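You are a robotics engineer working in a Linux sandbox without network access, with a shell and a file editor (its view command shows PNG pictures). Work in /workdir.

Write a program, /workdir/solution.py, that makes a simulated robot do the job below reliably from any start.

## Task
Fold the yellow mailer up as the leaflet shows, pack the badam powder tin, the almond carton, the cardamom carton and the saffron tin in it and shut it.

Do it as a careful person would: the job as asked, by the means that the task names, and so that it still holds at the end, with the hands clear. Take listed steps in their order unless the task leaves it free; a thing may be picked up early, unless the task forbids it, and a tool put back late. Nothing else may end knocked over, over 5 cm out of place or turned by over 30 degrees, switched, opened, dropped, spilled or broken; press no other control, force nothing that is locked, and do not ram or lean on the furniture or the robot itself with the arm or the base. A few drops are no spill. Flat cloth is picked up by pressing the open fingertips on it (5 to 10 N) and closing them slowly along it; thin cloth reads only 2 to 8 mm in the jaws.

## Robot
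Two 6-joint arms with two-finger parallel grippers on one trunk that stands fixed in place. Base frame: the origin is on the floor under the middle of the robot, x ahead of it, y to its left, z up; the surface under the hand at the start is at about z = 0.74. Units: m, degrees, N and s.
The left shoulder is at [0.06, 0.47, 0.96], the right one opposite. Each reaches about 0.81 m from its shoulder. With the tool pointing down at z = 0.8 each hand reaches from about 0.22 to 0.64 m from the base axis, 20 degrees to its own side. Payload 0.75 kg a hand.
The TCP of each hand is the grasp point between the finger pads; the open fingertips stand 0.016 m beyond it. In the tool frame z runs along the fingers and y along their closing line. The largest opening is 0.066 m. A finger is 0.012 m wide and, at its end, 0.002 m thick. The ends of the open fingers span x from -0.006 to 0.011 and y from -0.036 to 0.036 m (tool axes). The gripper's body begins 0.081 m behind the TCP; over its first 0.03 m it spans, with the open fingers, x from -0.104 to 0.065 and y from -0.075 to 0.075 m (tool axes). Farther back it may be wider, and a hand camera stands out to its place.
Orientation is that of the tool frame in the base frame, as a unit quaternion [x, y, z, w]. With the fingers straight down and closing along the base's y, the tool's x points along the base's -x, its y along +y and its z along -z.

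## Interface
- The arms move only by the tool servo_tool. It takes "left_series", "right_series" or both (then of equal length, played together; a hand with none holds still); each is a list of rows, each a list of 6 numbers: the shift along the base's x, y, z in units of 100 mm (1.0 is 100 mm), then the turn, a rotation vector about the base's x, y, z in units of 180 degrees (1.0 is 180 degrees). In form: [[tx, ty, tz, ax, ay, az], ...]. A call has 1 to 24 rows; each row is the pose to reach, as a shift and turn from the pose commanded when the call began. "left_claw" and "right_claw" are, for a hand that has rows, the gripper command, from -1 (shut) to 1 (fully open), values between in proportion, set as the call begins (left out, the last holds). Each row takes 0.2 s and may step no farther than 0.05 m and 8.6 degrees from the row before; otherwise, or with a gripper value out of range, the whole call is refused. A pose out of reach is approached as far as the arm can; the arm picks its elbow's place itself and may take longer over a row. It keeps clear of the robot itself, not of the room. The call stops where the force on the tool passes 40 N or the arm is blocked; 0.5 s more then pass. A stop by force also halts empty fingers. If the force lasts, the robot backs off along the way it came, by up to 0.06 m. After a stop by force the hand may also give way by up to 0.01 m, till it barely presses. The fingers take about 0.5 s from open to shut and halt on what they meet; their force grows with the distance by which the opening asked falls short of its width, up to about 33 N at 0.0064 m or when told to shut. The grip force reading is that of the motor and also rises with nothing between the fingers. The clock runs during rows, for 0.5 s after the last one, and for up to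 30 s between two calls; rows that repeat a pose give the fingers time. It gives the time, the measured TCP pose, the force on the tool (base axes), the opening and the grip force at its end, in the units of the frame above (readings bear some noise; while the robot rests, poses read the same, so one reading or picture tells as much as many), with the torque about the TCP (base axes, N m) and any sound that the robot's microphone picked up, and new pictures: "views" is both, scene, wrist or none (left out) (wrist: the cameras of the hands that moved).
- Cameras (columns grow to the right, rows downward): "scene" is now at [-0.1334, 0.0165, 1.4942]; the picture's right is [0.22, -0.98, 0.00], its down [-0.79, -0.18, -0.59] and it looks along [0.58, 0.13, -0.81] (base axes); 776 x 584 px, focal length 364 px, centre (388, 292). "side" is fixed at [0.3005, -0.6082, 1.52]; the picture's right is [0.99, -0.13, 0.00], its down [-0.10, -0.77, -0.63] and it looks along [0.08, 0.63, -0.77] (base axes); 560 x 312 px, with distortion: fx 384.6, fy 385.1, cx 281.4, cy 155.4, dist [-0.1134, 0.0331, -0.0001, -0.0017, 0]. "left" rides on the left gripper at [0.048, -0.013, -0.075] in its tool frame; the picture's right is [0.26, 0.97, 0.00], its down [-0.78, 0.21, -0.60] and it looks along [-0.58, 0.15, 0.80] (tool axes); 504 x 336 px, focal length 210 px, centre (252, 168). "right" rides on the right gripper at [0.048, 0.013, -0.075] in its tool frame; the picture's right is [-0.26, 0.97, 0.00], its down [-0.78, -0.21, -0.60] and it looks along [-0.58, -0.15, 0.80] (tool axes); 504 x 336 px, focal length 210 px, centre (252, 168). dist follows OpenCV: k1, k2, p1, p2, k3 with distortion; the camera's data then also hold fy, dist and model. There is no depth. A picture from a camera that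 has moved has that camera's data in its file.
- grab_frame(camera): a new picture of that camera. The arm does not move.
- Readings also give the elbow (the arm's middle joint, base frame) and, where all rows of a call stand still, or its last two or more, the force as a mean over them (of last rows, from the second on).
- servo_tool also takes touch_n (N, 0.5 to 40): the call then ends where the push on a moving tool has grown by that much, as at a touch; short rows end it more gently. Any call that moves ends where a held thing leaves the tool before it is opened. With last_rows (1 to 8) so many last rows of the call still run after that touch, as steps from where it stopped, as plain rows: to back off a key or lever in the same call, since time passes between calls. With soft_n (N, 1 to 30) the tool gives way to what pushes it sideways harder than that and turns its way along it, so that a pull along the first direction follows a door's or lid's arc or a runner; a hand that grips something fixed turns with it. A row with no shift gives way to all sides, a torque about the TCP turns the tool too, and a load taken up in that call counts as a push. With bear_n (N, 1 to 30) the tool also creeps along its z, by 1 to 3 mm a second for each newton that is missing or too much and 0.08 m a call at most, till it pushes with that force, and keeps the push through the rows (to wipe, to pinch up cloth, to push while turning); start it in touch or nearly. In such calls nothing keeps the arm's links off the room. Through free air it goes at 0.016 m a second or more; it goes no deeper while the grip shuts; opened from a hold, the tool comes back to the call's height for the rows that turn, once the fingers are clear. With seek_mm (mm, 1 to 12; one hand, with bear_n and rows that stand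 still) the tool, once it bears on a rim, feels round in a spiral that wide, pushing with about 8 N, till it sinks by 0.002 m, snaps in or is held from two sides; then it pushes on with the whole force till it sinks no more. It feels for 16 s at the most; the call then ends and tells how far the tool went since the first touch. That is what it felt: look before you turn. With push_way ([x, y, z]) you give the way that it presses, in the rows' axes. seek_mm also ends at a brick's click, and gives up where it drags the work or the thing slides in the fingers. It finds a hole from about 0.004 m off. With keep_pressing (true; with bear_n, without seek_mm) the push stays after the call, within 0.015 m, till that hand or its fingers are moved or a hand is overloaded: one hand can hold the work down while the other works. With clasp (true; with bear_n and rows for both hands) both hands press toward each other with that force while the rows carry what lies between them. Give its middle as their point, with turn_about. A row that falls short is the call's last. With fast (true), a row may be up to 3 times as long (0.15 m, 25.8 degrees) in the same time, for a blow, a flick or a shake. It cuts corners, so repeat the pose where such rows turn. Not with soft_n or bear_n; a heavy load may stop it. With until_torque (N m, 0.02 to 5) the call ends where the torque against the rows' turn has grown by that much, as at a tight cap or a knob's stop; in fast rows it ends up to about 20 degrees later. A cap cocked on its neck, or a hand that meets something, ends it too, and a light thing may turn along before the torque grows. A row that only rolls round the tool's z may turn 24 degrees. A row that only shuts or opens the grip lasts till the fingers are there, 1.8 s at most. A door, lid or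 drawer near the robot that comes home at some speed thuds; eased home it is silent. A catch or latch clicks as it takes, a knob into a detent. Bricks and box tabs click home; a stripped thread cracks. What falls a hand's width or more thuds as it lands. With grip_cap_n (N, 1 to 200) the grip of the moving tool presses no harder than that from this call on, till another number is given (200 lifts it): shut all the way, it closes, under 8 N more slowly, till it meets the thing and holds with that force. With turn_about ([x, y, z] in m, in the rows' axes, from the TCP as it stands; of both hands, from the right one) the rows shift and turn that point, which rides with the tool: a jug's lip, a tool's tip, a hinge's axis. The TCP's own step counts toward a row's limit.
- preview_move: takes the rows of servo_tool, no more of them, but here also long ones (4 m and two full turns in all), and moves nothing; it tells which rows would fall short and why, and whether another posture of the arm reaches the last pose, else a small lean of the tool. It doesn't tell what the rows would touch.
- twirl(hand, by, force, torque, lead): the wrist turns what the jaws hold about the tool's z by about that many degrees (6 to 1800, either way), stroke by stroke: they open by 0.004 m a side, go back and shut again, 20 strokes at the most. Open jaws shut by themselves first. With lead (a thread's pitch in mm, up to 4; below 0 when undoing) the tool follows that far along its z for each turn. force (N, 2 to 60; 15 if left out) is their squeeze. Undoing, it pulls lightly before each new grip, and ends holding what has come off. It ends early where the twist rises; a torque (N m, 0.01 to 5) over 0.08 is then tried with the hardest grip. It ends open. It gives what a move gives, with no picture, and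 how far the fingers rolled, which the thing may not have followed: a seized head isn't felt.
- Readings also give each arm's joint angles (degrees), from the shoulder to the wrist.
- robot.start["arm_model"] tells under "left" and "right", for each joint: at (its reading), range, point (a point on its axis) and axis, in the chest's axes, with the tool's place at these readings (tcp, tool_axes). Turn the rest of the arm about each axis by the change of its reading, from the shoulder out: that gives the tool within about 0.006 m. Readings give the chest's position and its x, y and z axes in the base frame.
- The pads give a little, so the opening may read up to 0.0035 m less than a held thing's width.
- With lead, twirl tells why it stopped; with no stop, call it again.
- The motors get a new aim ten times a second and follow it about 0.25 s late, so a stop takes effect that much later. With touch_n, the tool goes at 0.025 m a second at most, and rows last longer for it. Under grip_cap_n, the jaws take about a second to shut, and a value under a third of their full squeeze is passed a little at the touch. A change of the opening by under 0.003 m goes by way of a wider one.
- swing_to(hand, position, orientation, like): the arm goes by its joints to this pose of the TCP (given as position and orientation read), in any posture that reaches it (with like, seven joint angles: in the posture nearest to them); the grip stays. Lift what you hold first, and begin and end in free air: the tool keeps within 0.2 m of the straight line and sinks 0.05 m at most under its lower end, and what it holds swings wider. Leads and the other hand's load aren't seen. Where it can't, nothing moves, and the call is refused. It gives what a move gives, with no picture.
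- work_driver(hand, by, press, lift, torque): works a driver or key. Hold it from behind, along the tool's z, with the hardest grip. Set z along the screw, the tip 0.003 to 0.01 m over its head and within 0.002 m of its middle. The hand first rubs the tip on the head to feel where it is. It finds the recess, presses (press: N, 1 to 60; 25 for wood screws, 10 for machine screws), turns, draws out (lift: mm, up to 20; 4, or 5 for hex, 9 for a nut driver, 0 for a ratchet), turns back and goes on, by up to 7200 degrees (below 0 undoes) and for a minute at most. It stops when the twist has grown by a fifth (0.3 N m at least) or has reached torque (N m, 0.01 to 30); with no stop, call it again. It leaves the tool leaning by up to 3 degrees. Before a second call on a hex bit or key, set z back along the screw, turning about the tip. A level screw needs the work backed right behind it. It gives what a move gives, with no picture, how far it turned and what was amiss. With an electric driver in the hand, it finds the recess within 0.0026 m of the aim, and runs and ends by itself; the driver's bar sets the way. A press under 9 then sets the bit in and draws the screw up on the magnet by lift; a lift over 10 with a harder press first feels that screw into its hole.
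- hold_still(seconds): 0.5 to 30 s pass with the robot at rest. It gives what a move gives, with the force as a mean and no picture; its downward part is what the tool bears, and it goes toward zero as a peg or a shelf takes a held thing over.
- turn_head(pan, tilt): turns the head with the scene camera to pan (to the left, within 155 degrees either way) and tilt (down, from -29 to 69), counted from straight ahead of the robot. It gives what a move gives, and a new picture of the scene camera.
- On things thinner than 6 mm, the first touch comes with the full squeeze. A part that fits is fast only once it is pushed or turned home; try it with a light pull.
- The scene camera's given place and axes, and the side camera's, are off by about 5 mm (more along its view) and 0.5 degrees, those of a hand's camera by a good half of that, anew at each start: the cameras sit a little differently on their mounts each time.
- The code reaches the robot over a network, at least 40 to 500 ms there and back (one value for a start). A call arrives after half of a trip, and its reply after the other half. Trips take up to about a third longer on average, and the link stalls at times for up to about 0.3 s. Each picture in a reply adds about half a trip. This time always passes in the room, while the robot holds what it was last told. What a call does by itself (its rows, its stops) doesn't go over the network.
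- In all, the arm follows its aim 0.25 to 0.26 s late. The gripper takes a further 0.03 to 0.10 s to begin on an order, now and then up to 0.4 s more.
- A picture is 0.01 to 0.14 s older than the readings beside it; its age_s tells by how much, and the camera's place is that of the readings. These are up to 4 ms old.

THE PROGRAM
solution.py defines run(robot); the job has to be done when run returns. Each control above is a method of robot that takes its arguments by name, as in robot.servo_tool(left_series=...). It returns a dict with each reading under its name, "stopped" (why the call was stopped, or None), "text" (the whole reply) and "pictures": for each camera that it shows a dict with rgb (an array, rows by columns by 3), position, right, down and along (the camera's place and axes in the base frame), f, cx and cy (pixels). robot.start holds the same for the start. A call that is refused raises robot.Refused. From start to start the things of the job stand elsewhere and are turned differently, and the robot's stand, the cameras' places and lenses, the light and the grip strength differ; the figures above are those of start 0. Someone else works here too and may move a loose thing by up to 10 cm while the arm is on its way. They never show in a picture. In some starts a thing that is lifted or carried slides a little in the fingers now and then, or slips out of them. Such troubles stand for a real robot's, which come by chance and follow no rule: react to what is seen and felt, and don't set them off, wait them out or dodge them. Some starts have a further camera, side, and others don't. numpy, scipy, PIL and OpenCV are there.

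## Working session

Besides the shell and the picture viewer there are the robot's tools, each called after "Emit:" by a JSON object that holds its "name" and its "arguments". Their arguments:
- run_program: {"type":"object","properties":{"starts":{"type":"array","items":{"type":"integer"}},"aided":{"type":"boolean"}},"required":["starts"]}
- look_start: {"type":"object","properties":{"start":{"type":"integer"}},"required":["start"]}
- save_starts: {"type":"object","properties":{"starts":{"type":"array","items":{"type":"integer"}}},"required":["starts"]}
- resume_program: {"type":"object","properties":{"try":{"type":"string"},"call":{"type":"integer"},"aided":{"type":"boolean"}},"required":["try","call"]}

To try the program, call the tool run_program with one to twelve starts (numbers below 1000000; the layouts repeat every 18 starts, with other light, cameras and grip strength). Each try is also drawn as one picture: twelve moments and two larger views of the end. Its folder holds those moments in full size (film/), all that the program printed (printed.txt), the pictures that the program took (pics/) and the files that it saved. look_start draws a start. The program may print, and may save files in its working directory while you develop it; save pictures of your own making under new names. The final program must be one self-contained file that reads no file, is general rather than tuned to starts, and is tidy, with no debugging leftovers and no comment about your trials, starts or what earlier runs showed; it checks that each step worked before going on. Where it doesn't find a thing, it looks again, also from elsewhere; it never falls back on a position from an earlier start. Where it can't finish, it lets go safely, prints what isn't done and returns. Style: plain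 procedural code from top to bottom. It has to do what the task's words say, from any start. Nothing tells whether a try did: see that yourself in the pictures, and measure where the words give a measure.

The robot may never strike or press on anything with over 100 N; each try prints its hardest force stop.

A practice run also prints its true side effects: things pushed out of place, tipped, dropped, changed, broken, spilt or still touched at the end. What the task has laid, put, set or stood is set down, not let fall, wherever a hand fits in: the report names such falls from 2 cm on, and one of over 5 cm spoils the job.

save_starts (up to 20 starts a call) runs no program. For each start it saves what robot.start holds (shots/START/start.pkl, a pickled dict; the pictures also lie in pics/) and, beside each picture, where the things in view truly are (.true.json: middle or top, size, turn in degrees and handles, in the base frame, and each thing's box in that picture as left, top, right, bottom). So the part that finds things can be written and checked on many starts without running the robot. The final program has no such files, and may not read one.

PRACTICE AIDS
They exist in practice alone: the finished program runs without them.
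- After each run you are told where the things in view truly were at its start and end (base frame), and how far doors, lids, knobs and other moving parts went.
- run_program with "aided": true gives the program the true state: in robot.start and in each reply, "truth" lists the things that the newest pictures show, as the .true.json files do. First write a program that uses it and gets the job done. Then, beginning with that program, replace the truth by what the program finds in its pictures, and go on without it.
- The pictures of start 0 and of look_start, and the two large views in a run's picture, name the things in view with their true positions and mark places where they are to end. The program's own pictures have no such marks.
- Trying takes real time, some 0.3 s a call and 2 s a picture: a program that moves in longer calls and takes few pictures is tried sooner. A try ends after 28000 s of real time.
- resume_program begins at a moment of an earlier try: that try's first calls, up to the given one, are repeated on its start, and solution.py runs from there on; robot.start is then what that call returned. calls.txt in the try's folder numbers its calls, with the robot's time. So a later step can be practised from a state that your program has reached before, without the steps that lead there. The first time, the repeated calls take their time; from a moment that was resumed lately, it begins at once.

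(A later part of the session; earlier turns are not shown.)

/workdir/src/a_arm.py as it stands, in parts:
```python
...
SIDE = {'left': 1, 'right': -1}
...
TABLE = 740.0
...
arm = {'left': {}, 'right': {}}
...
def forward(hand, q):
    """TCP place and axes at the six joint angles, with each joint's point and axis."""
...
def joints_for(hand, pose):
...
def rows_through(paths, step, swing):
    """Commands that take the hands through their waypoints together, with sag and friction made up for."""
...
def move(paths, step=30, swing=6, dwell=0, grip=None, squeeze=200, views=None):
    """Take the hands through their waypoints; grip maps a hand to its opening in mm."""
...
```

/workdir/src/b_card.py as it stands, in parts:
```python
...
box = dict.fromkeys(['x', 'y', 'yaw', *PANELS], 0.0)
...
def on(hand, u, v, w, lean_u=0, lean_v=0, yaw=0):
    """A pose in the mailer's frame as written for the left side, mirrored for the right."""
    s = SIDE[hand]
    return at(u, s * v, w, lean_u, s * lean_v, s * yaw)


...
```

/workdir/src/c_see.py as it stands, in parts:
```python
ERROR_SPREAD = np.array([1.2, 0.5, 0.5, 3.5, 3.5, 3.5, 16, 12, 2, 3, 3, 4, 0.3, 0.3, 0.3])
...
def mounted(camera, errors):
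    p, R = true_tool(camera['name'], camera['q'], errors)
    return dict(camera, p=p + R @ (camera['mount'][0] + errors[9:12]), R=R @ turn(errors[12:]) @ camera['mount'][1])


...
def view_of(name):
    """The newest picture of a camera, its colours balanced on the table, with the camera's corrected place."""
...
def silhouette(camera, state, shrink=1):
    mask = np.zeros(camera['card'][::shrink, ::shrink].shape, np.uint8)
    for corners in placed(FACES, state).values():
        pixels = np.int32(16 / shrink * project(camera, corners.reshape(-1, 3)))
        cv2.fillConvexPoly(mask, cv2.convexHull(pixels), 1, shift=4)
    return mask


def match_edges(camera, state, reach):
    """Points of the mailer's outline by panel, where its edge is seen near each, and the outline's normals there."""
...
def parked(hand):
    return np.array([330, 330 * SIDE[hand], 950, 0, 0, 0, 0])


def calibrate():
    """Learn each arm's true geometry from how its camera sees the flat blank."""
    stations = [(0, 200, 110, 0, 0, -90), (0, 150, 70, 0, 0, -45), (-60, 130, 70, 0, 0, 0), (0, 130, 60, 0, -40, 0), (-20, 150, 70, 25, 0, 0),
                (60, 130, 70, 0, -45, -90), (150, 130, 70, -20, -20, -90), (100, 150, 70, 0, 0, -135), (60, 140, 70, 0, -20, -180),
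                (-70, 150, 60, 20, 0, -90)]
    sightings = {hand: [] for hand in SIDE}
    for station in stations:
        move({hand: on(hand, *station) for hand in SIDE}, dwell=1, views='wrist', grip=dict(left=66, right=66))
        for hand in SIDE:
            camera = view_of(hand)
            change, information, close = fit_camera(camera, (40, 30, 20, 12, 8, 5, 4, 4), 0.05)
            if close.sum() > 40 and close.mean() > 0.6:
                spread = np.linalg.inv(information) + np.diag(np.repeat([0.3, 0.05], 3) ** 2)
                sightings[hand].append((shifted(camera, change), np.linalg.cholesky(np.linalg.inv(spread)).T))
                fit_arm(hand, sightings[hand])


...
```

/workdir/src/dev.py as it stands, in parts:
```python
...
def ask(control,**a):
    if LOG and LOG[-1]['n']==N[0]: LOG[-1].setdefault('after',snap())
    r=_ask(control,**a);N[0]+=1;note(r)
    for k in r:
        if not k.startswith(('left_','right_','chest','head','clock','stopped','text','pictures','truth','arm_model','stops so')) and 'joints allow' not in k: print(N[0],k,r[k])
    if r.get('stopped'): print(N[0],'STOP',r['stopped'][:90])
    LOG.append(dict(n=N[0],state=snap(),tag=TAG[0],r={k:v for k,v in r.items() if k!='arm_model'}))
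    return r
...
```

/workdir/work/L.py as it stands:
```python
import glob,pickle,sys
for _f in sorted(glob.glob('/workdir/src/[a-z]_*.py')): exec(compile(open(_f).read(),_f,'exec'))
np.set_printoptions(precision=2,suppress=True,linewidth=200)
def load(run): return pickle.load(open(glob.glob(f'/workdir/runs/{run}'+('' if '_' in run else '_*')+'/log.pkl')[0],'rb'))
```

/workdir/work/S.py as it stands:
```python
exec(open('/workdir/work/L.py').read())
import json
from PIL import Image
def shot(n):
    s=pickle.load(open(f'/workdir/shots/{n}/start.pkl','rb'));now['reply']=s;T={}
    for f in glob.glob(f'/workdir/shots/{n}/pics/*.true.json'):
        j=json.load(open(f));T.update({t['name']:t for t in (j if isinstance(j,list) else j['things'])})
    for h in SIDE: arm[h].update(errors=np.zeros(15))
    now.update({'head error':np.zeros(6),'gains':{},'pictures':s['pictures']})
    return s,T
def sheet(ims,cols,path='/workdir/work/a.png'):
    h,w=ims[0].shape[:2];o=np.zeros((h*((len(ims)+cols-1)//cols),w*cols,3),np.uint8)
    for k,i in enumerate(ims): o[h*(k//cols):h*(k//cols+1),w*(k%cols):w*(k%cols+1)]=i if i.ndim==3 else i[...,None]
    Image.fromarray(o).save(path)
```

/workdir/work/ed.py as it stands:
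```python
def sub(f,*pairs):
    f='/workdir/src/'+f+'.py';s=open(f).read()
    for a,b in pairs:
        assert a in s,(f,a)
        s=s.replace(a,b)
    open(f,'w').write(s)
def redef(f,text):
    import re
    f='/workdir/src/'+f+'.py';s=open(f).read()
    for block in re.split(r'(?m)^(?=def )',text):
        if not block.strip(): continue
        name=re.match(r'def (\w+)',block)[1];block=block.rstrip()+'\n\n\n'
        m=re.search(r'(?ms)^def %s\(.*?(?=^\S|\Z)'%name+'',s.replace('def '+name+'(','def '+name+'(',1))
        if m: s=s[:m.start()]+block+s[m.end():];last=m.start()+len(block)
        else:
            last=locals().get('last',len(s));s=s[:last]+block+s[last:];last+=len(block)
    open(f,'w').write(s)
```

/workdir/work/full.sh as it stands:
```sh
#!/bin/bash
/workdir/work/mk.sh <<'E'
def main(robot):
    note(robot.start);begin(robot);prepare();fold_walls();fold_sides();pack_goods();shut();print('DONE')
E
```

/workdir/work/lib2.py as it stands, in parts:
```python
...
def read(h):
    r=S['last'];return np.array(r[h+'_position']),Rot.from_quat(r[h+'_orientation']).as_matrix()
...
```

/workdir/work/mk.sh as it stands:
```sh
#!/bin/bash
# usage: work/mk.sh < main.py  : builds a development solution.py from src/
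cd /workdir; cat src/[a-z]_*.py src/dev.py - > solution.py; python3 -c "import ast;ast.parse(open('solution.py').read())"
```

Emit:
{"name": "run_program", "arguments": {"starts": [0,5,8,10], "aided": true}}

```text
start 0: the program ran to its end; ended at 36 s after 13 calls; force stops 0; side effects: none; picture: runs/068_start0/film.png
truly, at the start (base frame, m): yellow mailer middle [0.304, -0.055, 0.741], turned -75.0 degrees; badam powder tin middle [0.492, 0.294, 0.753], turned -32.0 degrees; yellow mailer inside top [0.308, -0.054, 0.743], turned -75.0 degrees; almond carton middle [0.391, 0.218, 0.75], turned -17.0 degrees; cardamom carton middle [0.569, -0.259, 0.749], turned -138.0 degrees; saffron tin middle [0.49, -0.243, 0.748], turned 14.0 degrees; yellow mailer left back ear middle [0.364, 0.1, 0.741], turned to 0.0 degrees (shut 90.0, open 0.0); yellow mailer left lid wing middle [0.463, 0.111, 0.741], turned to 0.0 degrees (shut 90.0, open 0.0); yellow mailer left inner wall middle [0.251, 0.148, 0.741], turned to 0.0 degrees (shut 90.0, open 0.0); yellow mailer left wall top middle [0.26, 0.115, 0.741], turned to 0.0 degrees (shut 90.0, open 0.0); yellow mailer left outer wall middle [0.269, 0.081, 0.741], turned to 0.0 degrees (shut 90.0, open 0.0); yellow mailer back wall middle [0.399, -0.03, 0.741], turned to -0.0 degrees (shut 90.0, open 0.0); yellow mailer front wall middle [0.209, -0.079, 0.741], turned to 0.0 degrees (shut 90.0, open 0.0); yellow mailer lid middle [0.492, -0.006, 0.741], turned to -0.0 degrees (shut 90.0, open 0.0); yellow mailer right front ear middle [0.244, -0.209, 0.741], turned to -0.0 degrees (shut 90.0, open 0.0); yellow mailer right outer wall middle [0.339, -0.19, 0.741], turned to 0.0 degrees (shut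 90.0, open 0.0)
truly, at the end (base frame, m): yellow mailer middle [0.304, -0.055, 0.741], turned -75.0 degrees; badam powder tin middle [0.492, 0.294, 0.753], turned -32.0 degrees; yellow mailer inside top [0.308, -0.054, 0.743], turned -75.0 degrees; almond carton middle [0.391, 0.218, 0.75], turned -17.0 degrees; cardamom carton middle [0.569, -0.259, 0.749], turned -138.0 degrees; saffron tin middle [0.49, -0.243, 0.748], turned 14.0 degrees; yellow mailer left back ear middle [0.364, 0.1, 0.741], turned to 0.0 degrees (shut 90.0, open 0.0); yellow mailer right back ear middle [0.432, -0.161, 0.741], turned to 0.0 degrees (shut 90.0, open 0.0); yellow mailer left outer wall middle [0.269, 0.081, 0.741], turned to 0.0 degrees (shut 90.0, open 0.0); yellow mailer right lid wing middle [0.524, -0.122, 0.741], turned to 0.0 degrees (shut 90.0, open 0.0); yellow mailer right outer wall middle [0.339, -0.19, 0.741], turned to 0.0 degrees (shut 90.0, open 0.0); yellow mailer left lid wing middle [0.463, 0.111, 0.741], turned to 0.0 degrees (shut 90.0, open 0.0); yellow mailer left wall top middle [0.26, 0.115, 0.741], turned to 0.0 degrees (shut 90.0, open 0.0); yellow mailer right wall top middle [0.348, -0.224, 0.741], turned to 0.0 degrees (shut 90.0, open 0.0); yellow mailer left inner wall middle [0.251, 0.148, 0.741], turned to 0.0 degrees (shut 90.0, open 0.0); yellow mailer right inner wall middle [0.357, -0.257, 0.741], turned to 0.0 degrees (shut 90.0, open 0.0)
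truly, parts that move: yellow mailer left back ear turns from 90 (shut) to 0 (open) degrees: 0 at the start, 0 to 0 on the way, 0 at the end; yellow mailer left lid wing turns from 90 (shut) to 0 (open) degrees: 0 at the start, 0 to 0 on the way, 0 at the end; yellow mailer left inner wall turns from 90 (shut) to 0 (open) degrees: 0 at the start, 0 to 0 on the way, 0 at the end; yellow mailer left wall top turns from 90 (shut) to 0 (open) degrees: 0 at the start, 0 to 0 on the way, 0 at the end; yellow mailer left outer wall turns from 90 (shut) to 0 (open) degrees: 0 at the start, 0 to 0 on the way, 0 at the end; yellow mailer back wall turns from 90 (shut) to 0 (open) degrees: -0 at the start, -0 to -0 on the way, -0 at the end; yellow mailer front wall turns from 90 (shut) to 0 (open) degrees: 0 at the start, 0 to 0 on the way, 0 at the end; yellow mailer lid turns from 90 (shut) to 0 (open) degrees: -0 at the start, -0 to -0 on the way, -0 at the end

start 5: the program ran to its end; ended at 19 s after 8 calls; force stops 0; side effects: none; picture: runs/068_start5/film.png
truly, at the start (base frame, m): yellow mailer middle [0.323, -0.087, 0.741], turned -120.0 degrees; badam powder tin middle [0.318, 0.184, 0.753], turned -34.0 degrees; yellow mailer inside top [0.326, -0.089, 0.743], turned -120.0 degrees; almond carton middle [0.527, 0.165, 0.75], turned 106.0 degrees; cardamom carton middle [0.382, -0.393, 0.749], turned 106.0 degrees; saffron tin middle [0.623, -0.295, 0.748], turned 113.0 degrees; yellow mailer right lid wing middle [0.433, -0.289, 0.741], turned to 0.0 degrees (shut 90.0, open 0.0); yellow mailer right back ear middle [0.34, -0.252, 0.741], turned to 0.0 degrees (shut 90.0, open 0.0); yellow mailer left front ear middle [0.306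, 0.078, 0.741], turned to -0.0 degrees (shut 90.0, open 0.0); yellow mailer left outer wall middle [0.392, 0.035, 0.741], turned to 0.0 degrees (shut 90.0, open 0.0); yellow mailer lid middle [0.491, -0.183, 0.741], turned to -0.0 degrees (shut 90.0, open 0.0); yellow mailer left wall top middle [0.409, 0.065, 0.741], turned to 0.0 degrees (shut 90.0, open 0.0); yellow mailer back wall middle [0.408, -0.136, 0.741], turned to -0.0 degrees (shut 90.0, open 0.0); yellow mailer left inner wall middle [0.426, 0.095, 0.741], turned to 0.0 degrees (shut 90.0, open 0.0); yellow mailer tuck flap middle [0.572, -0.229, 0.741], turned to -0.0 degrees (shut 90.0, open 0.0); yellow mailer right outer wall middle [0.253, -0.208, 0.741], turned to 0.0 degrees (shut 90.0, open 0.0)
truly, at the end (base frame, m): yellow mailer middle [0.323, -0.087, 0.741], turned -120.0 degrees; badam powder tin middle [0.318, 0.184, 0.753], turned -34.0 degrees; yellow mailer inside top [0.326, -0.089, 0.743], turned -120.0 degrees; almond carton middle [0.527, 0.165, 0.75], turned 106.0 degrees; cardamom carton middle [0.382, -0.393, 0.749], turned 106.0 degrees; saffron tin middle [0.623, -0.295, 0.748], turned 113.0 degrees; yellow mailer right front ear middle [0.172, -0.156, 0.741], turned to -0.0 degrees (shut 90.0, open 0.0); yellow mailer left front ear middle [0.306, 0.078, 0.741], turned to -0.0 degrees (shut 90.0, open 0.0); yellow mailer left outer wall middle [0.392, 0.035, 0.741], turned to 0.0 degrees (shut 90.0, open 0.0); yellow mailer right outer wall middle [0.253, -0.208, 0.741], turned to 0.0 degrees (shut 90.0, open 0.0); yellow mailer left wall top middle [0.409, 0.065, 0.741], turned to 0.0 degrees (shut 90.0, open 0.0); yellow mailer right wall top middle [0.236, -0.239,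 0.741], turned to 0.0 degrees (shut 90.0, open 0.0); yellow mailer left inner wall middle [0.426, 0.095, 0.741], turned to 0.0 degrees (shut 90.0, open 0.0); yellow mailer right inner wall middle [0.219, -0.268, 0.741], turned to 0.0 degrees (shut 90.0, open 0.0); yellow mailer front wall middle [0.238, -0.038, 0.741], turned to 0.0 degrees (shut 90.0, open 0.0); yellow mailer left back ear middle [0.474, -0.018, 0.741], turned to 0.0 degrees (shut 90.0, open 0.0)
truly, parts that move: yellow mailer right lid wing turns from 90 (shut) to 0 (open) degrees: 0 at the start, 0 to 0 on the way, 0 at the end; yellow mailer right back ear turns from 90 (shut) to 0 (open) degrees: 0 at the start, 0 to 0 on the way, 0 at the end; yellow mailer left front ear turns from 90 (shut) to 0 (open) degrees: -0 at the start, -0 to -0 on the way, -0 at the end; yellow mailer left outer wall turns from 90 (shut) to 0 (open) degrees: 0 at the start, 0 to 0 on the way, 0 at the end; yellow mailer lid turns from 90 (shut) to 0 (open) degrees: -0 at the start, -0 to -0 on the way, -0 at the end; yellow mailer left wall top turns from 90 (shut) to 0 (open) degrees: 0 at the start, 0 to 0 on the way, 0 at the end; yellow mailer back wall turns from 90 (shut) to 0 (open) degrees: -0 at the start, -0 to -0 on the way, -0 at the end; yellow mailer left inner wall turns from 90 (shut) to 0 (open) degrees: 0 at the start, 0 to 0 on the way, 0 at the end

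start 8: the program ran to its end; ended at 23 s after 9 calls; force stops 0; side effects: none; picture: runs/068_start8/film.png
truly, at the start (base frame, m): yellow mailer middle [0.35, 0.03, 0.741], turned -64.0 degrees; badam powder tin middle [0.306, 0.319, 0.753], turned -25.0 degrees; yellow mailer inside top [0.353, 0.032, 0.743], turned -64.0 degrees; almond carton middle [0.435, 0.316, 0.75], turned -34.0 degrees; cardamom carton middle [0.294, -0.233, 0.749], turned 90.0 degrees; saffron tin middle [0.635, -0.344, 0.748], turned -105.0 degrees; yellow mailer left back ear middle [0.378, 0.193, 0.741], turned to 0.0 degrees (shut 90.0, open 0.0); yellow mailer left outer wall middle [0.289, 0.156, 0.741], turned to 0.0 degrees (shut 90.0, open 0.0); yellow mailer left wall top middle [0.274, 0.187, 0.741], turned to 0.0 degrees (shut 90.0, open 0.0); yellow mailer left inner wall middle [0.259, 0.218, 0.741], turned to 0.0 degrees (shut 90.0, open 0.0); yellow mailer left lid wing middle [0.474, 0.224, 0.741], turned to 0.0 degrees (shut 90.0, open 0.0); yellow mailer back wall middle [0.438, 0.073, 0.741], turned to -0.0 degrees (shut 90.0, open 0.0); yellow mailer right front ear middle [0.321, -0.134, 0.741], turned to -0.0 degrees (shut 90.0, open 0.0); yellow mailer left front ear middle [0.204, 0.109, 0.741], turned to -0.0 degrees (shut 90.0, open 0.0); yellow mailer lid middle [0.525, 0.115, 0.741], turned to -0.0 degrees (shut 90.0, open 0.0); yellow mailer right outer wall middle [0.411, -0.096, 0.741], turned to 0.0 degrees (shut 90.0, open 0.0)
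truly, at the end (base frame, m): yellow mailer middle [0.35, 0.03, 0.741], turned -64.0 degrees; badam powder tin middle [0.306, 0.319, 0.753], turned -25.0 degrees; yellow mailer inside top [0.353, 0.032, 0.743], turned -64.0 degrees; almond carton middle [0.435, 0.316, 0.75], turned -34.0 degrees; cardamom carton middle [0.294, -0.233, 0.749], turned 90.0 degrees; saffron tin middle [0.635, -0.344, 0.748], turned -105.0 degrees; yellow mailer left outer wall middle [0.289, 0.156, 0.741], turned to 0.0 degrees (shut 90.0, open 0.0); yellow mailer right outer wall middle [0.411, -0.096, 0.741], turned to 0.0 degrees (shut 90.0, open 0.0); yellow mailer left wall top middle [0.274, 0.187, 0.741], turned to 0.0 degrees (shut 90.0, open 0.0); yellow mailer right wall top middle [0.426, -0.128, 0.741], turned to 0.0 degrees (shut 90.0, open 0.0); yellow mailer left inner wall middle [0.259, 0.218, 0.741], turned to 0.0 degrees (shut 90.0, open 0.0); yellow mailer right inner wall middle [0.441, -0.158, 0.741], turned to 0.0 degrees (shut 90.0, open 0.0); yellow mailer left front ear middle [0.204, 0.109, 0.741], turned to -0.0 degrees (shut 90.0, open 0.0); yellow mailer right front ear middle [0.321, -0.134, 0.741], turned to -0.0 degrees (shut 90.0, open 0.0); yellow mailer right back ear middle [0.496, -0.049, 0.741], turned to 0.0 degrees (shut 90.0, open 0.0); yellow mailer left back ear middle [0.378, 0.193, 0.741], turned to 0.0 degrees (shut 90.0, open 0.0)
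truly, parts that move: yellow mailer left back ear turns from 90 (shut) to 0 (open) degrees: 0 at the start, 0 to 0 on the way, 0 at the end; yellow mailer left outer wall turns from 90 (shut) to 0 (open) degrees: 0 at the start, 0 to 0 on the way, 0 at the end; yellow mailer left wall top turns from 90 (shut) to 0 (open) degrees: 0 at the start, 0 to 0 on the way, 0 at the end; yellow mailer left inner wall turns from 90 (shut) to 0 (open) degrees: 0 at the start, 0 to 0 on the way, 0 at the end; yellow mailer left lid wing turns from 90 (shut) to 0 (open) degrees: 0 at the start, 0 to 0 on the way, 0 at the end; yellow mailer back wall turns from 90 (shut) to 0 (open) degrees: -0 at the start, -0 to -0 on the way, -0 at the end; yellow mailer right front ear turns from 90 (shut) to 0 (open) degrees: -0 at the start, -0 to -0 on the way, -0 at the end; yellow mailer left front ear turns from 90 (shut) to 0 (open) degrees: -0 at the start, -0 to -0 on the way, -0 at the end

start 10: the program ran to its end; ended at 23 s after 10 calls; force stops 0; side effects: none; picture: runs/068_start10/film.png
truly, at the start (base frame, m): yellow mailer middle [0.301, -0.082, 0.741], turned -97.0 degrees; badam powder tin middle [0.623, 0.135, 0.753], turned 163.0 degrees; yellow mailer inside top [0.305, -0.082, 0.743], turned -97.0 degrees; almond carton middle [0.458, 0.22, 0.75], turned -21.0 degrees; cardamom carton middle [0.579, -0.295, 0.749], turned 50.0 degrees; saffron tin middle [0.421, -0.409, 0.748], turned 83.0 degrees; yellow mailer right inner wall middle [0.277, -0.289, 0.741], turned to 0.0 degrees (shut 90.0, open 0.0); yellow mailer right back ear middle [0.382, -0.227, 0.741], turned to 0.0 degrees (shut 90.0, open 0.0); yellow mailer right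 wall top middle [0.281, -0.255, 0.741], turned to 0.0 degrees (shut 90.0, open 0.0); yellow mailer right outer wall middle [0.285, -0.221, 0.741], turned to 0.0 degrees (shut 90.0, open 0.0); yellow mailer right lid wing middle [0.482, -0.224, 0.741], turned to 0.0 degrees (shut 90.0, open 0.0); yellow mailer left outer wall middle [0.317, 0.057, 0.741], turned to 0.0 degrees (shut 90.0, open 0.0); yellow mailer left wall top middle [0.321, 0.092, 0.741], turned to 0.0 degrees (shut 90.0, open 0.0); yellow mailer left front ear middle [0.22, 0.063, 0.741], turned to -0.0 degrees (shut 90.0, open 0.0); yellow mailer right front ear middle [0.189, -0.205, 0.741], turned to -0.0 degrees (shut 90.0, open 0.0); yellow mailer left inner wall middle [0.325, 0.126, 0.741], turned to 0.0 degrees (shut 90.0, open 0.0)
truly, at the end (base frame, m): yellow mailer middle [0.301, -0.082, 0.741], turned -97.0 degrees; badam powder tin middle [0.623, 0.135, 0.753], turned 163.0 degrees; yellow mailer inside top [0.305, -0.082, 0.743], turned -97.0 degrees; almond carton middle [0.458, 0.22, 0.75], turned -21.0 degrees; cardamom carton middle [0.579, -0.295, 0.749], turned 50.0 degrees; saffron tin middle [0.421, -0.409, 0.748], turned 83.0 degrees; yellow mailer right outer wall middle [0.285, -0.221, 0.741], turned to 0.0 degrees (shut 90.0, open 0.0); yellow mailer left outer wall middle [0.317, 0.057, 0.741], turned to 0.0 degrees (shut 90.0, open 0.0); yellow mailer right wall top middle [0.281, -0.255, 0.741], turned to 0.0 degrees (shut 90.0, open 0.0); yellow mailer left wall top middle [0.321, 0.092, 0.741], turned to 0.0 degrees (shut 90.0, open 0.0); yellow mailer right inner wall middle [0.277, -0.289, 0.741], turned to 0.0 degrees (shut 90.0, open 0.0); yellow mailer left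 inner wall middle [0.325, 0.126, 0.741], turned to 0.0 degrees (shut 90.0, open 0.0); yellow mailer right front ear middle [0.189, -0.205, 0.741], turned to -0.0 degrees (shut 90.0, open 0.0); yellow mailer left front ear middle [0.22, 0.063, 0.741], turned to -0.0 degrees (shut 90.0, open 0.0); yellow mailer right back ear middle [0.382, -0.227, 0.741], turned to 0.0 degrees (shut 90.0, open 0.0); yellow mailer left back ear middle [0.412, 0.041, 0.741], turned to 0.0 degrees (shut 90.0, open 0.0)
truly, parts that move: yellow mailer right inner wall turns from 90 (shut) to 0 (open) degrees: 0 at the start, 0 to 0 on the way, 0 at the end; yellow mailer right back ear turns from 90 (shut) to 0 (open) degrees: 0 at the start, 0 to 0 on the way, 0 at the end; yellow mailer right wall top turns from 90 (shut) to 0 (open) degrees: 0 at the start, 0 to 0 on the way, 0 at the end; yellow mailer right outer wall turns from 90 (shut) to 0 (open) degrees: 0 at the start, 0 to 0 on the way, 0 at the end; yellow mailer right lid wing turns from 90 (shut) to 0 (open) degrees: 0 at the start, 0 to 0 on the way, 0 at the end; yellow mailer left outer wall turns from 90 (shut) to 0 (open) degrees: 0 at the start, 0 to 0 on the way, 0 at the end; yellow mailer left wall top turns from 90 (shut) to 0 (open) degrees: 0 at the start, 0 to 0 on the way, 0 at the end; yellow mailer left front ear turns from 90 (shut) to 0 (open) degrees: -0 at the start, -0 to -0 on the way, -0 at the end
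```

```bash
cd /workdir; tail -n 5 runs/068*/out.txt | cut -c1-330
```

```text
==> runs/068_start0/out.txt <==
5 taken 
ERR the right hand cannot reach [ 401. -179.  810.   -5.   19.  195.    0.]

==> runs/068_start10/out.txt <==
5 taken 
10 right hand out of reach, approached as far as the arm can row 4 (row 4: the arm can't take that pose from this posture; short by 0.008 m and 3.0 degrees)
ERR a pose was out of reach

==> runs/068_start5/out.txt <==
5 taken 
ERR the right hand cannot reach [ 238. -195.  803.   14.   25.  -30.    0.]

==> runs/068_start8/out.txt <==
5 taken 
9 left hand out of reach, approached as far as the arm can row 6 (row 6: the arm can't take that pose from this posture; short by 0.004 m and 2.0 degrees)
ERR a pose was out of reach
```

```bash
cd /workdir; cat > work/t.py <<'E'
exec(open('/workdir/work/S.py').read())
ST=[(350, 200, 110, 0, 0, -90), (350, 140, 70, 0, 0, -45), (300, 110, 70, 0, 0, 0), (340, 110, 70, 25, 10, 0), (400, 60, 70, 0, 0, 60), (400, 110, 60, -20, -35, 0),
                (440, 110, 70, -12, -45, -90), (480, 130, 70, -20, -20, -90), (440, 140, 70, 0, 0, -135), (420, 120, 70, 0, -15, -180),
                (330, 110, 60, 20, 5, -90)]
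rng=np.random.default_rng(0);M=[]
for n in range(18):
    s,T=shot(n);t=T['yellow mailer'];box.update(x=t['centre'][0]*1000,y=t['centre'][1]*1000,yaw=t['yaw']+90);o=[]
    for h,k in SIDE.items():
        c=view_of(h);arm[h].update(errors=rng.normal(size=15)*ERROR_SPREAD*.8,pose=parked(h),play=np.zeros(6));q=joints_for(h,parked(h));arm[h].update(q=q,sent=forward(h,q)[:2]);m=[]
        for x,y,w,a,b,yaw in ST:
            p=np.array([x,k*y+box['y']/2,740+w,a,k*b,k*yaw,0]);r=rows_through({h:np.vstack([arm[h]['pose'],p])},30,6)[h];arm[h].update(r[-1]);m.append(min(i['q'][4] for i in r))
            cam=mounted(dict(c,q=r[-1]['q']),arm[h]['errors']);S=np.float32(silhouette(cam,box));fing=cv2.blur(np.float32(c['card']==0),(9,9))>.8;fing[:120]=0
            o.append(len(match_edges(dict(cam,card=(2*S-1)*~fing,warm=S*100),box,3)[1]))
        M.append(m)
    if n in(0,2,5,8,10,14):print(n,*o)
print(np.min(M,0))
E
python3 work/t.py
```

```text
0 245 154 110 104 65 160 140 172 169 146 196 225 144 159 122 90 121 192 184 228 153 167
2 245 160 123 109 97 131 218 194 245 130 158 233 170 142 124 99 133 148 125 140 131 177
5 208 176 110 77 117 148 229 235 222 151 176 236 148 133 122 115 101 148 131 144 141 124
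8 247 157 132 121 115 108 136 127 150 124 158 214 168 106 125 105 169 216 204 191 118 206
10 226 145 116 92 89 167 223 194 214 144 176 210 137 111 118 85 99 136 130 156 124 145
14 224 159 140 131 78 107 138 131 134 129 185 197 172 105 125 96 155 219 209 216 127 189
[51.54 48.44 47.16 44.91 46.29 52.15 49.85 52.77 56.41 42.35 35.72]
```

```bash
cd /workdir; python3 - <<'E'
exec(open('work/ed.py').read())
s=open('src/c_see.py').read();a=s.index('    stations = [');b=s.index('    sightings = {hand')
s=s[:a]+'''    stations = [(350, 200, 110, 0, 0, -90), (350, 150, 70, 0, 0, -45), (300, 125, 70, 0, 0, 0), (350, 140, 70, 25, 10, 0), (400, 120, 70, 0, 0, 70),
                (400, 110, 60, -20, -35, 0), (440, 110, 70, -12, -45, -90), (480, 130, 70, -20, -20, -90), (440, 140, 70, 0, 0, -135),
                (420, 120, 70, 0, -15, -180), (340, 150, 60, 20, 5, -90)]
'''+s[b:]
s=s.replace('''    for station in stations:
        move({hand: on(hand, *station) for hand in SIDE}, dwell=1, views='wrist', grip=dict(left=66, right=66))
''','''    for x, y, height, lean_x, lean_y, yaw in stations:
        move({hand: [x, s * y + box['y'] / 2, TABLE + height, lean_x, s * lean_y, s * yaw, 0] for hand, s in SIDE.items()}, dwell=1, views='wrist')
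''');open('src/c_see.py','w').write(s)
sub('dev',("'stops so'","'stops so','taken'"))
E
work/full.sh
```

```text
(no output)
```

Emit:
{"name": "run_program", "arguments": {"starts": [0,5,8,10], "aided": true}}

```text
start 0: the program ran to its end; ended at 849 s after 273 calls; force stops 1, the hardest at 40 N; side effects: none; picture: runs/069_start0/film.png
truly, at the start (base frame, m): yellow mailer middle [0.304, -0.055, 0.741], turned -75.0 degrees; badam powder tin middle [0.492, 0.294, 0.753], turned -32.0 degrees; yellow mailer inside top [0.308, -0.054, 0.743], turned -75.0 degrees; almond carton middle [0.391, 0.218, 0.75], turned -17.0 degrees; cardamom carton middle [0.569, -0.259, 0.749], turned -138.0 degrees; saffron tin middle [0.49, -0.243, 0.748], turned 14.0 degrees; yellow mailer left back ear middle [0.364, 0.1, 0.741], turned to 0.0 degrees (shut 90.0, open 0.0); yellow mailer left lid wing middle [0.463, 0.111, 0.741], turned to 0.0 degrees (shut 90.0, open 0.0); yellow mailer left inner wall middle [0.251, 0.148, 0.741], turned to 0.0 degrees (shut 90.0, open 0.0); yellow mailer left wall top middle [0.26, 0.115, 0.741], turned to 0.0 degrees (shut 90.0, open 0.0); yellow mailer left outer wall middle [0.269, 0.081, 0.741], turned to 0.0 degrees (shut 90.0, open 0.0); yellow mailer back wall middle [0.399, -0.03, 0.741], turned to -0.0 degrees (shut 90.0, open 0.0); yellow mailer front wall middle [0.209, -0.079, 0.741], turned to 0.0 degrees (shut 90.0, open 0.0); yellow mailer lid middle [0.492, -0.006, 0.741], turned to -0.0 degrees (shut 90.0, open 0.0); yellow mailer right front ear middle [0.244, -0.209, 0.741], turned to -0.0 degrees (shut 90.0, open 0.0); yellow mailer right outer wall middle [0.339, -0.19, 0.741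], turned to 0.0 degrees (shut 90.0, open 0.0)
truly, at the end (base frame, m): yellow mailer middle [0.431, 0.003, 0.741], turned -92.0 degrees; badam powder tin middle [0.498, 0.294, 0.753], turned -31.0 degrees; yellow mailer inside top [0.435, 0.003, 0.743], turned -92.0 degrees; almond carton middle [0.337, 0.291, 0.75], turned 0.0 degrees; cardamom carton middle [0.569, -0.259, 0.749], turned -138.0 degrees; saffron tin middle [0.509, -0.302, 0.748], turned 14.0 degrees; yellow mailer right lid wing middle [0.524, -0.12, 0.868], turned to -0.0 degrees (shut 90.0, open 0.0); yellow mailer left lid wing middle [0.53, 0.121, 0.868], turned to 0.1 degrees (shut 90.0, open 0.0); yellow mailer right inner wall middle [0.425, -0.206, 0.742], turned to -0.1 degrees (shut 90.0, open 0.0); yellow mailer left inner wall middle [0.437, 0.212, 0.742], turned to -0.3 degrees (shut 90.0, open 0.0); yellow mailer right wall top middle [0.426, -0.172, 0.742], turned to 0.6 degrees (shut 90.0, open 0.0); yellow mailer right front ear middle [0.373, -0.108, 0.782], turned to 76.2 degrees (shut 90.0, open 0.0); yellow mailer left wall top middle [0.436, 0.178, 0.742], turned to -0.4 degrees (shut 90.0, open 0.0); yellow mailer left front ear middle [0.379, 0.117, 0.782], turned to 75.3 degrees (shut 90.0, open 0.0); yellow mailer right back ear middle [0.473, -0.109, 0.778], turned to 79.6 degrees (shut 90.0, open 0.0); yellow mailer left back ear middle [0.479, 0.112, 0.778], turned to 78.6 degrees (shut 90.0, open 0.0)
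truly, parts that move: yellow mailer left back ear turns from 90 (shut) to 0 (open) degrees: 0 at the start, -18.5 to 133.2 on the way, 78.6 at the end; yellow mailer left lid wing turns from 90 (shut) to 0 (open) degrees: 0 at the start, 0 to 0.2 on the way, 0.1 at the end; yellow mailer left inner wall turns from 90 (shut) to 0 (open) degrees: 0 at the start, -0.3 to 10.1 on the way, -0.3 at the end; yellow mailer left wall top turns from 90 (shut) to 0 (open) degrees: 0 at the start, -0.5 to 10.3 on the way, -0.4 at the end; yellow mailer left outer wall turns from 90 (shut) to 0 (open) degrees: 0 at the start, -0.6 to 4.3 on the way, 0.6 at the end; yellow mailer back wall turns from 90 (shut) to 0 (open) degrees: -0 at the start, -0 to 100.3 on the way, 76.9 at the end; yellow mailer front wall turns from 90 (shut) to 0 (open) degrees: 0 at the start, 0 to 110.1 on the way, 61.6 at the end; yellow mailer lid turns from 90 (shut) to 0 (open) degrees: -0 at the start, -0.8 to 4.2 on the way, -0.1 at the end

start 5: the program ran to its end; ended at 123 s after 50 calls; force stops 0; side effects: none; picture: runs/069_start5/film.png
truly, at the start (base frame, m): yellow mailer middle [0.323, -0.087, 0.741], turned -120.0 degrees; badam powder tin middle [0.318, 0.184, 0.753], turned -34.0 degrees; yellow mailer inside top [0.326, -0.089, 0.743], turned -120.0 degrees; almond carton middle [0.527, 0.165, 0.75], turned 106.0 degrees; cardamom carton middle [0.382, -0.393, 0.749], turned 106.0 degrees; saffron tin middle [0.623, -0.295, 0.748], turned 113.0 degrees; yellow mailer right lid wing middle [0.433, -0.289, 0.741], turned to 0.0 degrees (shut 90.0, open 0.0); yellow mailer right back ear middle [0.34, -0.252, 0.741], turned to 0.0 degrees (shut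 90.0, open 0.0); yellow mailer left front ear middle [0.306, 0.078, 0.741], turned to -0.0 degrees (shut 90.0, open 0.0); yellow mailer left outer wall middle [0.392, 0.035, 0.741], turned to 0.0 degrees (shut 90.0, open 0.0); yellow mailer lid middle [0.491, -0.183, 0.741], turned to -0.0 degrees (shut 90.0, open 0.0); yellow mailer left wall top middle [0.409, 0.065, 0.741], turned to 0.0 degrees (shut 90.0, open 0.0); yellow mailer back wall middle [0.408, -0.136, 0.741], turned to -0.0 degrees (shut 90.0, open 0.0); yellow mailer left inner wall middle [0.426, 0.095, 0.741], turned to 0.0 degrees (shut 90.0, open 0.0); yellow mailer tuck flap middle [0.572, -0.229, 0.741], turned to -0.0 degrees (shut 90.0, open 0.0); yellow mailer right outer wall middle [0.253, -0.208, 0.741], turned to 0.0 degrees (shut 90.0, open 0.0)
truly, at the end (base frame, m): yellow mailer middle [0.323, -0.087, 0.741], turned -120.0 degrees; badam powder tin middle [0.321, 0.282, 0.753], turned -34.0 degrees; yellow mailer inside top [0.326, -0.089, 0.743], turned -120.0 degrees; almond carton middle [0.56, 0.257, 0.75], turned 91.0 degrees; cardamom carton middle [0.382, -0.393, 0.749], turned 106.0 degrees; saffron tin middle [0.623, -0.295, 0.748], turned 113.0 degrees; yellow mailer left outer wall middle [0.392, 0.035, 0.741], turned to 0.0 degrees (shut 90.0, open 0.0); yellow mailer right outer wall middle [0.253, -0.208, 0.741], turned to 0.0 degrees (shut 90.0, open 0.0); yellow mailer left wall top middle [0.409, 0.065, 0.741], turned to 0.0 degrees (shut 90.0, open 0.0); yellow mailer right wall top middle [0.236, -0.239, 0.741], turned to 0.0 degrees (shut 90.0, open 0.0); yellow mailer left front ear middle [0.306, 0.078, 0.741], turned to -0.0 degrees (shut 90.0, open 0.0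); yellow mailer right front ear middle [0.172, -0.156, 0.741], turned to -0.0 degrees (shut 90.0, open 0.0); yellow mailer left back ear middle [0.474, -0.018, 0.741], turned to 0.0 degrees (shut 90.0, open 0.0); yellow mailer left inner wall middle [0.426, 0.095, 0.741], turned to 0.0 degrees (shut 90.0, open 0.0); yellow mailer right inner wall middle [0.219, -0.268, 0.741], turned to 0.0 degrees (shut 90.0, open 0.0); yellow mailer front wall middle [0.238, -0.038, 0.741], turned to 0.0 degrees (shut 90.0, open 0.0)
truly, parts that move: yellow mailer right lid wing turns from 90 (shut) to 0 (open) degrees: 0 at the start, 0 to 0 on the way, 0 at the end; yellow mailer right back ear turns from 90 (shut) to 0 (open) degrees: 0 at the start, 0 to 0 on the way, 0 at the end; yellow mailer left front ear turns from 90 (shut) to 0 (open) degrees: -0 at the start, -0 to -0 on the way, -0 at the end; yellow mailer left outer wall turns from 90 (shut) to 0 (open) degrees: 0 at the start, 0 to 0 on the way, 0 at the end; yellow mailer lid turns from 90 (shut) to 0 (open) degrees: -0 at the start, -0 to -0 on the way, -0 at the end; yellow mailer left wall top turns from 90 (shut) to 0 (open) degrees: 0 at the start, 0 to 0 on the way, 0 at the end; yellow mailer back wall turns from 90 (shut) to 0 (open) degrees: -0 at the start, -0 to -0 on the way, -0 at the end; yellow mailer left inner wall turns from 90 (shut) to 0 (open) degrees: 0 at the start, 0 to 0 on the way, 0 at the end

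start 8: the program ran to its end; ended at 199 s after 80 calls; force stops 0; side effects: none; picture: runs/069_start8/film.png
truly, at the start (base frame, m): yellow mailer middle [0.35, 0.03, 0.741], turned -64.0 degrees; badam powder tin middle [0.306, 0.319, 0.753], turned -25.0 degrees; yellow mailer inside top [0.353, 0.032, 0.743], turned -64.0 degrees; almond carton middle [0.435, 0.316, 0.75], turned -34.0 degrees; cardamom carton middle [0.294, -0.233, 0.749], turned 90.0 degrees; saffron tin middle [0.635, -0.344, 0.748], turned -105.0 degrees; yellow mailer left back ear middle [0.378, 0.193, 0.741], turned to 0.0 degrees (shut 90.0, open 0.0); yellow mailer left outer wall middle [0.289, 0.156, 0.741], turned to 0.0 degrees (shut 90.0, open 0.0); yellow mailer left wall top middle [0.274, 0.187, 0.741], turned to 0.0 degrees (shut 90.0, open 0.0); yellow mailer left inner wall middle [0.259, 0.218, 0.741], turned to 0.0 degrees (shut 90.0, open 0.0); yellow mailer left lid wing middle [0.474, 0.224, 0.741], turned to 0.0 degrees (shut 90.0, open 0.0); yellow mailer back wall middle [0.438, 0.073, 0.741], turned to -0.0 degrees (shut 90.0, open 0.0); yellow mailer right front ear middle [0.321, -0.134, 0.741], turned to -0.0 degrees (shut 90.0, open 0.0); yellow mailer left front ear middle [0.204, 0.109, 0.741], turned to -0.0 degrees (shut 90.0, open 0.0); yellow mailer lid middle [0.525, 0.115, 0.741], turned to -0.0 degrees (shut 90.0, open 0.0); yellow mailer right outer wall middle [0.411, -0.096, 0.741], turned to 0.0 degrees (shut 90.0, open 0.0)
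truly, at the end (base frame, m): yellow mailer middle [0.346, 0.011, 0.741], turned -77.0 degrees; badam powder tin middle [0.306, 0.319, 0.753], turned -25.0 degrees; yellow mailer inside top [0.35, 0.012, 0.743], turned -77.0 degrees; almond carton middle [0.431, 0.339, 0.75], turned 1.0 degrees; cardamom carton middle [0.295, -0.272, 0.749], turned 180.0 degrees; saffron tin middle [0.561, -0.36, 0.748], turned -106.0 degrees; yellow mailer left inner wall middle [0.298, 0.215, 0.742], turned to -0.0 degrees (shut 90.0, open 0.0); yellow mailer left wall top middle [0.306, 0.181, 0.742], turned to -0.0 degrees (shut 90.0, open 0.0); yellow mailer right front ear middle [0.282, -0.142, 0.742], turned to 0.0 degrees (shut 90.0, open 0.0); yellow mailer right inner wall middle [0.393, -0.193, 0.742], turned to -0.0 degrees (shut 90.0, open 0.0); yellow mailer left outer wall middle [0.314, 0.147, 0.742], turned to 0.0 degrees (shut 90.0, open 0.0); yellow mailer right wall top middle [0.385, -0.159, 0.742], turned to 0.0 degrees (shut 90.0, open 0.0); yellow mailer right outer wall middle [0.377, -0.126, 0.742], turned to 0.0 degrees (shut 90.0, open 0.0); yellow mailer left back ear middle [0.409, 0.164, 0.742], turned to 0.0 degrees (shut 90.0, open 0.0); yellow mailer left front ear middle [0.221, 0.12, 0.742], turned to 0.0 degrees (shut 90.0, open 0.0); yellow mailer right back ear middle [0.471, -0.098, 0.742], turned to 0.0 degrees (shut 90.0, open 0.0)
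truly, parts that move: yellow mailer left back ear turns from 90 (shut) to 0 (open) degrees: 0 at the start, 0 to 0 on the way, 0 at the end; yellow mailer left outer wall turns from 90 (shut) to 0 (open) degrees: 0 at the start, 0 to 0 on the way, 0 at the end; yellow mailer left wall top turns from 90 (shut) to 0 (open) degrees: 0 at the start, 0 to 0 on the way, -0 at the end; yellow mailer left inner wall turns from 90 (shut) to 0 (open) degrees: 0 at the start, 0 to 0 on the way, -0 at the end; yellow mailer left lid wing turns from 90 (shut) to 0 (open) degrees: 0 at the start, 0 to 0 on the way, 0 at the end; yellow mailer back wall turns from 90 (shut) to 0 (open) degrees: -0 at the start, -0 to -0 on the way, -0 at the end; yellow mailer right front ear turns from 90 (shut) to 0 (open) degrees: -0 at the start, -0 to -0 on the way, 0 at the end; yellow mailer left front ear turns from 90 (shut) to 0 (open) degrees: -0 at the start, -0 to -0 on the way, 0 at the end

start 10: the program ran to its end; ended at 933 s after 307 calls; force stops 1, the hardest at 43 N; side effects: none; picture: runs/069_start10/film.png
truly, at the start (base frame, m): yellow mailer middle [0.301, -0.082, 0.741], turned -97.0 degrees; badam powder tin middle [0.623, 0.135, 0.753], turned 163.0 degrees; yellow mailer inside top [0.305, -0.082, 0.743], turned -97.0 degrees; almond carton middle [0.458, 0.22, 0.75], turned -21.0 degrees; cardamom carton middle [0.579, -0.295, 0.749], turned 50.0 degrees; saffron tin middle [0.421, -0.409, 0.748], turned 83.0 degrees; yellow mailer right inner wall middle [0.277, -0.289, 0.741], turned to 0.0 degrees (shut 90.0, open 0.0); yellow mailer right back ear middle [0.382, -0.227, 0.741], turned to 0.0 degrees (shut 90.0, open 0.0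); yellow mailer right wall top middle [0.281, -0.255, 0.741], turned to 0.0 degrees (shut 90.0, open 0.0); yellow mailer right outer wall middle [0.285, -0.221, 0.741], turned to 0.0 degrees (shut 90.0, open 0.0); yellow mailer right lid wing middle [0.482, -0.224, 0.741], turned to 0.0 degrees (shut 90.0, open 0.0); yellow mailer left outer wall middle [0.317, 0.057, 0.741], turned to 0.0 degrees (shut 90.0, open 0.0); yellow mailer left wall top middle [0.321, 0.092, 0.741], turned to 0.0 degrees (shut 90.0, open 0.0); yellow mailer left front ear middle [0.22, 0.063, 0.741], turned to -0.0 degrees (shut 90.0, open 0.0); yellow mailer right front ear middle [0.189, -0.205, 0.741], turned to -0.0 degrees (shut 90.0, open 0.0); yellow mailer left inner wall middle [0.325, 0.126, 0.741], turned to 0.0 degrees (shut 90.0, open 0.0)
truly, at the end (base frame, m): yellow mailer middle [0.42, 0.003, 0.741], turned -91.0 degrees; badam powder tin middle [0.352, 0.271, 0.753], turned 163.0 degrees; yellow mailer inside top [0.424, 0.003, 0.743], turned -91.0 degrees; almond carton middle [0.538, 0.261, 0.75], turned -90.0 degrees; cardamom carton middle [0.567, -0.299, 0.749], turned 51.0 degrees; saffron tin middle [0.421, -0.409, 0.748], turned 83.0 degrees; yellow mailer left lid wing middle [0.5, 0.123, 0.871], turned to 1.3 degrees (shut 90.0, open 0.0); yellow mailer left wall top middle [0.422, 0.155, 0.791], turned to 38.8 degrees (shut 90.0, open 0.0); yellow mailer left inner wall middle [0.422, 0.127, 0.809], turned to 65.4 degrees (shut 90.0, open 0.0); yellow mailer right lid wing middle [0.497, -0.119, 0.87], turned to 0.0 degrees (shut 90.0, open 0.0); yellow mailer left outer wall middle [0.422, 0.133, 0.765], turned to 47.1 degrees (shut 90.0, open 0.0); yellow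 mailer right inner wall middle [0.417, -0.206, 0.742], turned to -0.1 degrees (shut 90.0, open 0.0); yellow mailer left back ear middle [0.461, 0.112, 0.774], turned to 81.9 degrees (shut 90.0, open 0.0); yellow mailer left front ear middle [0.385, 0.11, 0.772], turned to 86.8 degrees (shut 90.0, open 0.0); yellow mailer right wall top middle [0.417, -0.172, 0.742], turned to 0.3 degrees (shut 90.0, open 0.0); yellow mailer right front ear middle [0.382, -0.105, 0.772], turned to 83.2 degrees (shut 90.0, open 0.0)
truly, parts that move: yellow mailer right inner wall turns from 90 (shut) to 0 (open) degrees: 0 at the start, -0.1 to 0 on the way, -0.1 at the end; yellow mailer right back ear turns from 90 (shut) to 0 (open) degrees: 0 at the start, -8.3 to 132.6 on the way, 77.8 at the end; yellow mailer right wall top turns from 90 (shut) to 0 (open) degrees: 0 at the start, 0 to 1.3 on the way, 0.3 at the end; yellow mailer right outer wall turns from 90 (shut) to 0 (open) degrees: 0 at the start, -1 to 0.4 on the way, 0.4 at the end; yellow mailer right lid wing turns from 90 (shut) to 0 (open) degrees: 0 at the start, -5.8 to 0.1 on the way, 0 at the end; yellow mailer left outer wall turns from 90 (shut) to 0 (open) degrees: 0 at the start, -0.1 to 90.4 on the way, 47.1 at the end; yellow mailer left wall top turns from 90 (shut) to 0 (open) degrees: 0 at the start, -0.8 to 78.3 on the way, 38.8 at the end; yellow mailer left front ear turns from 90 (shut) to 0 (open) degrees: -0 at the start, -46.5 to 139.4 on the way, 86.8 at the end
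```

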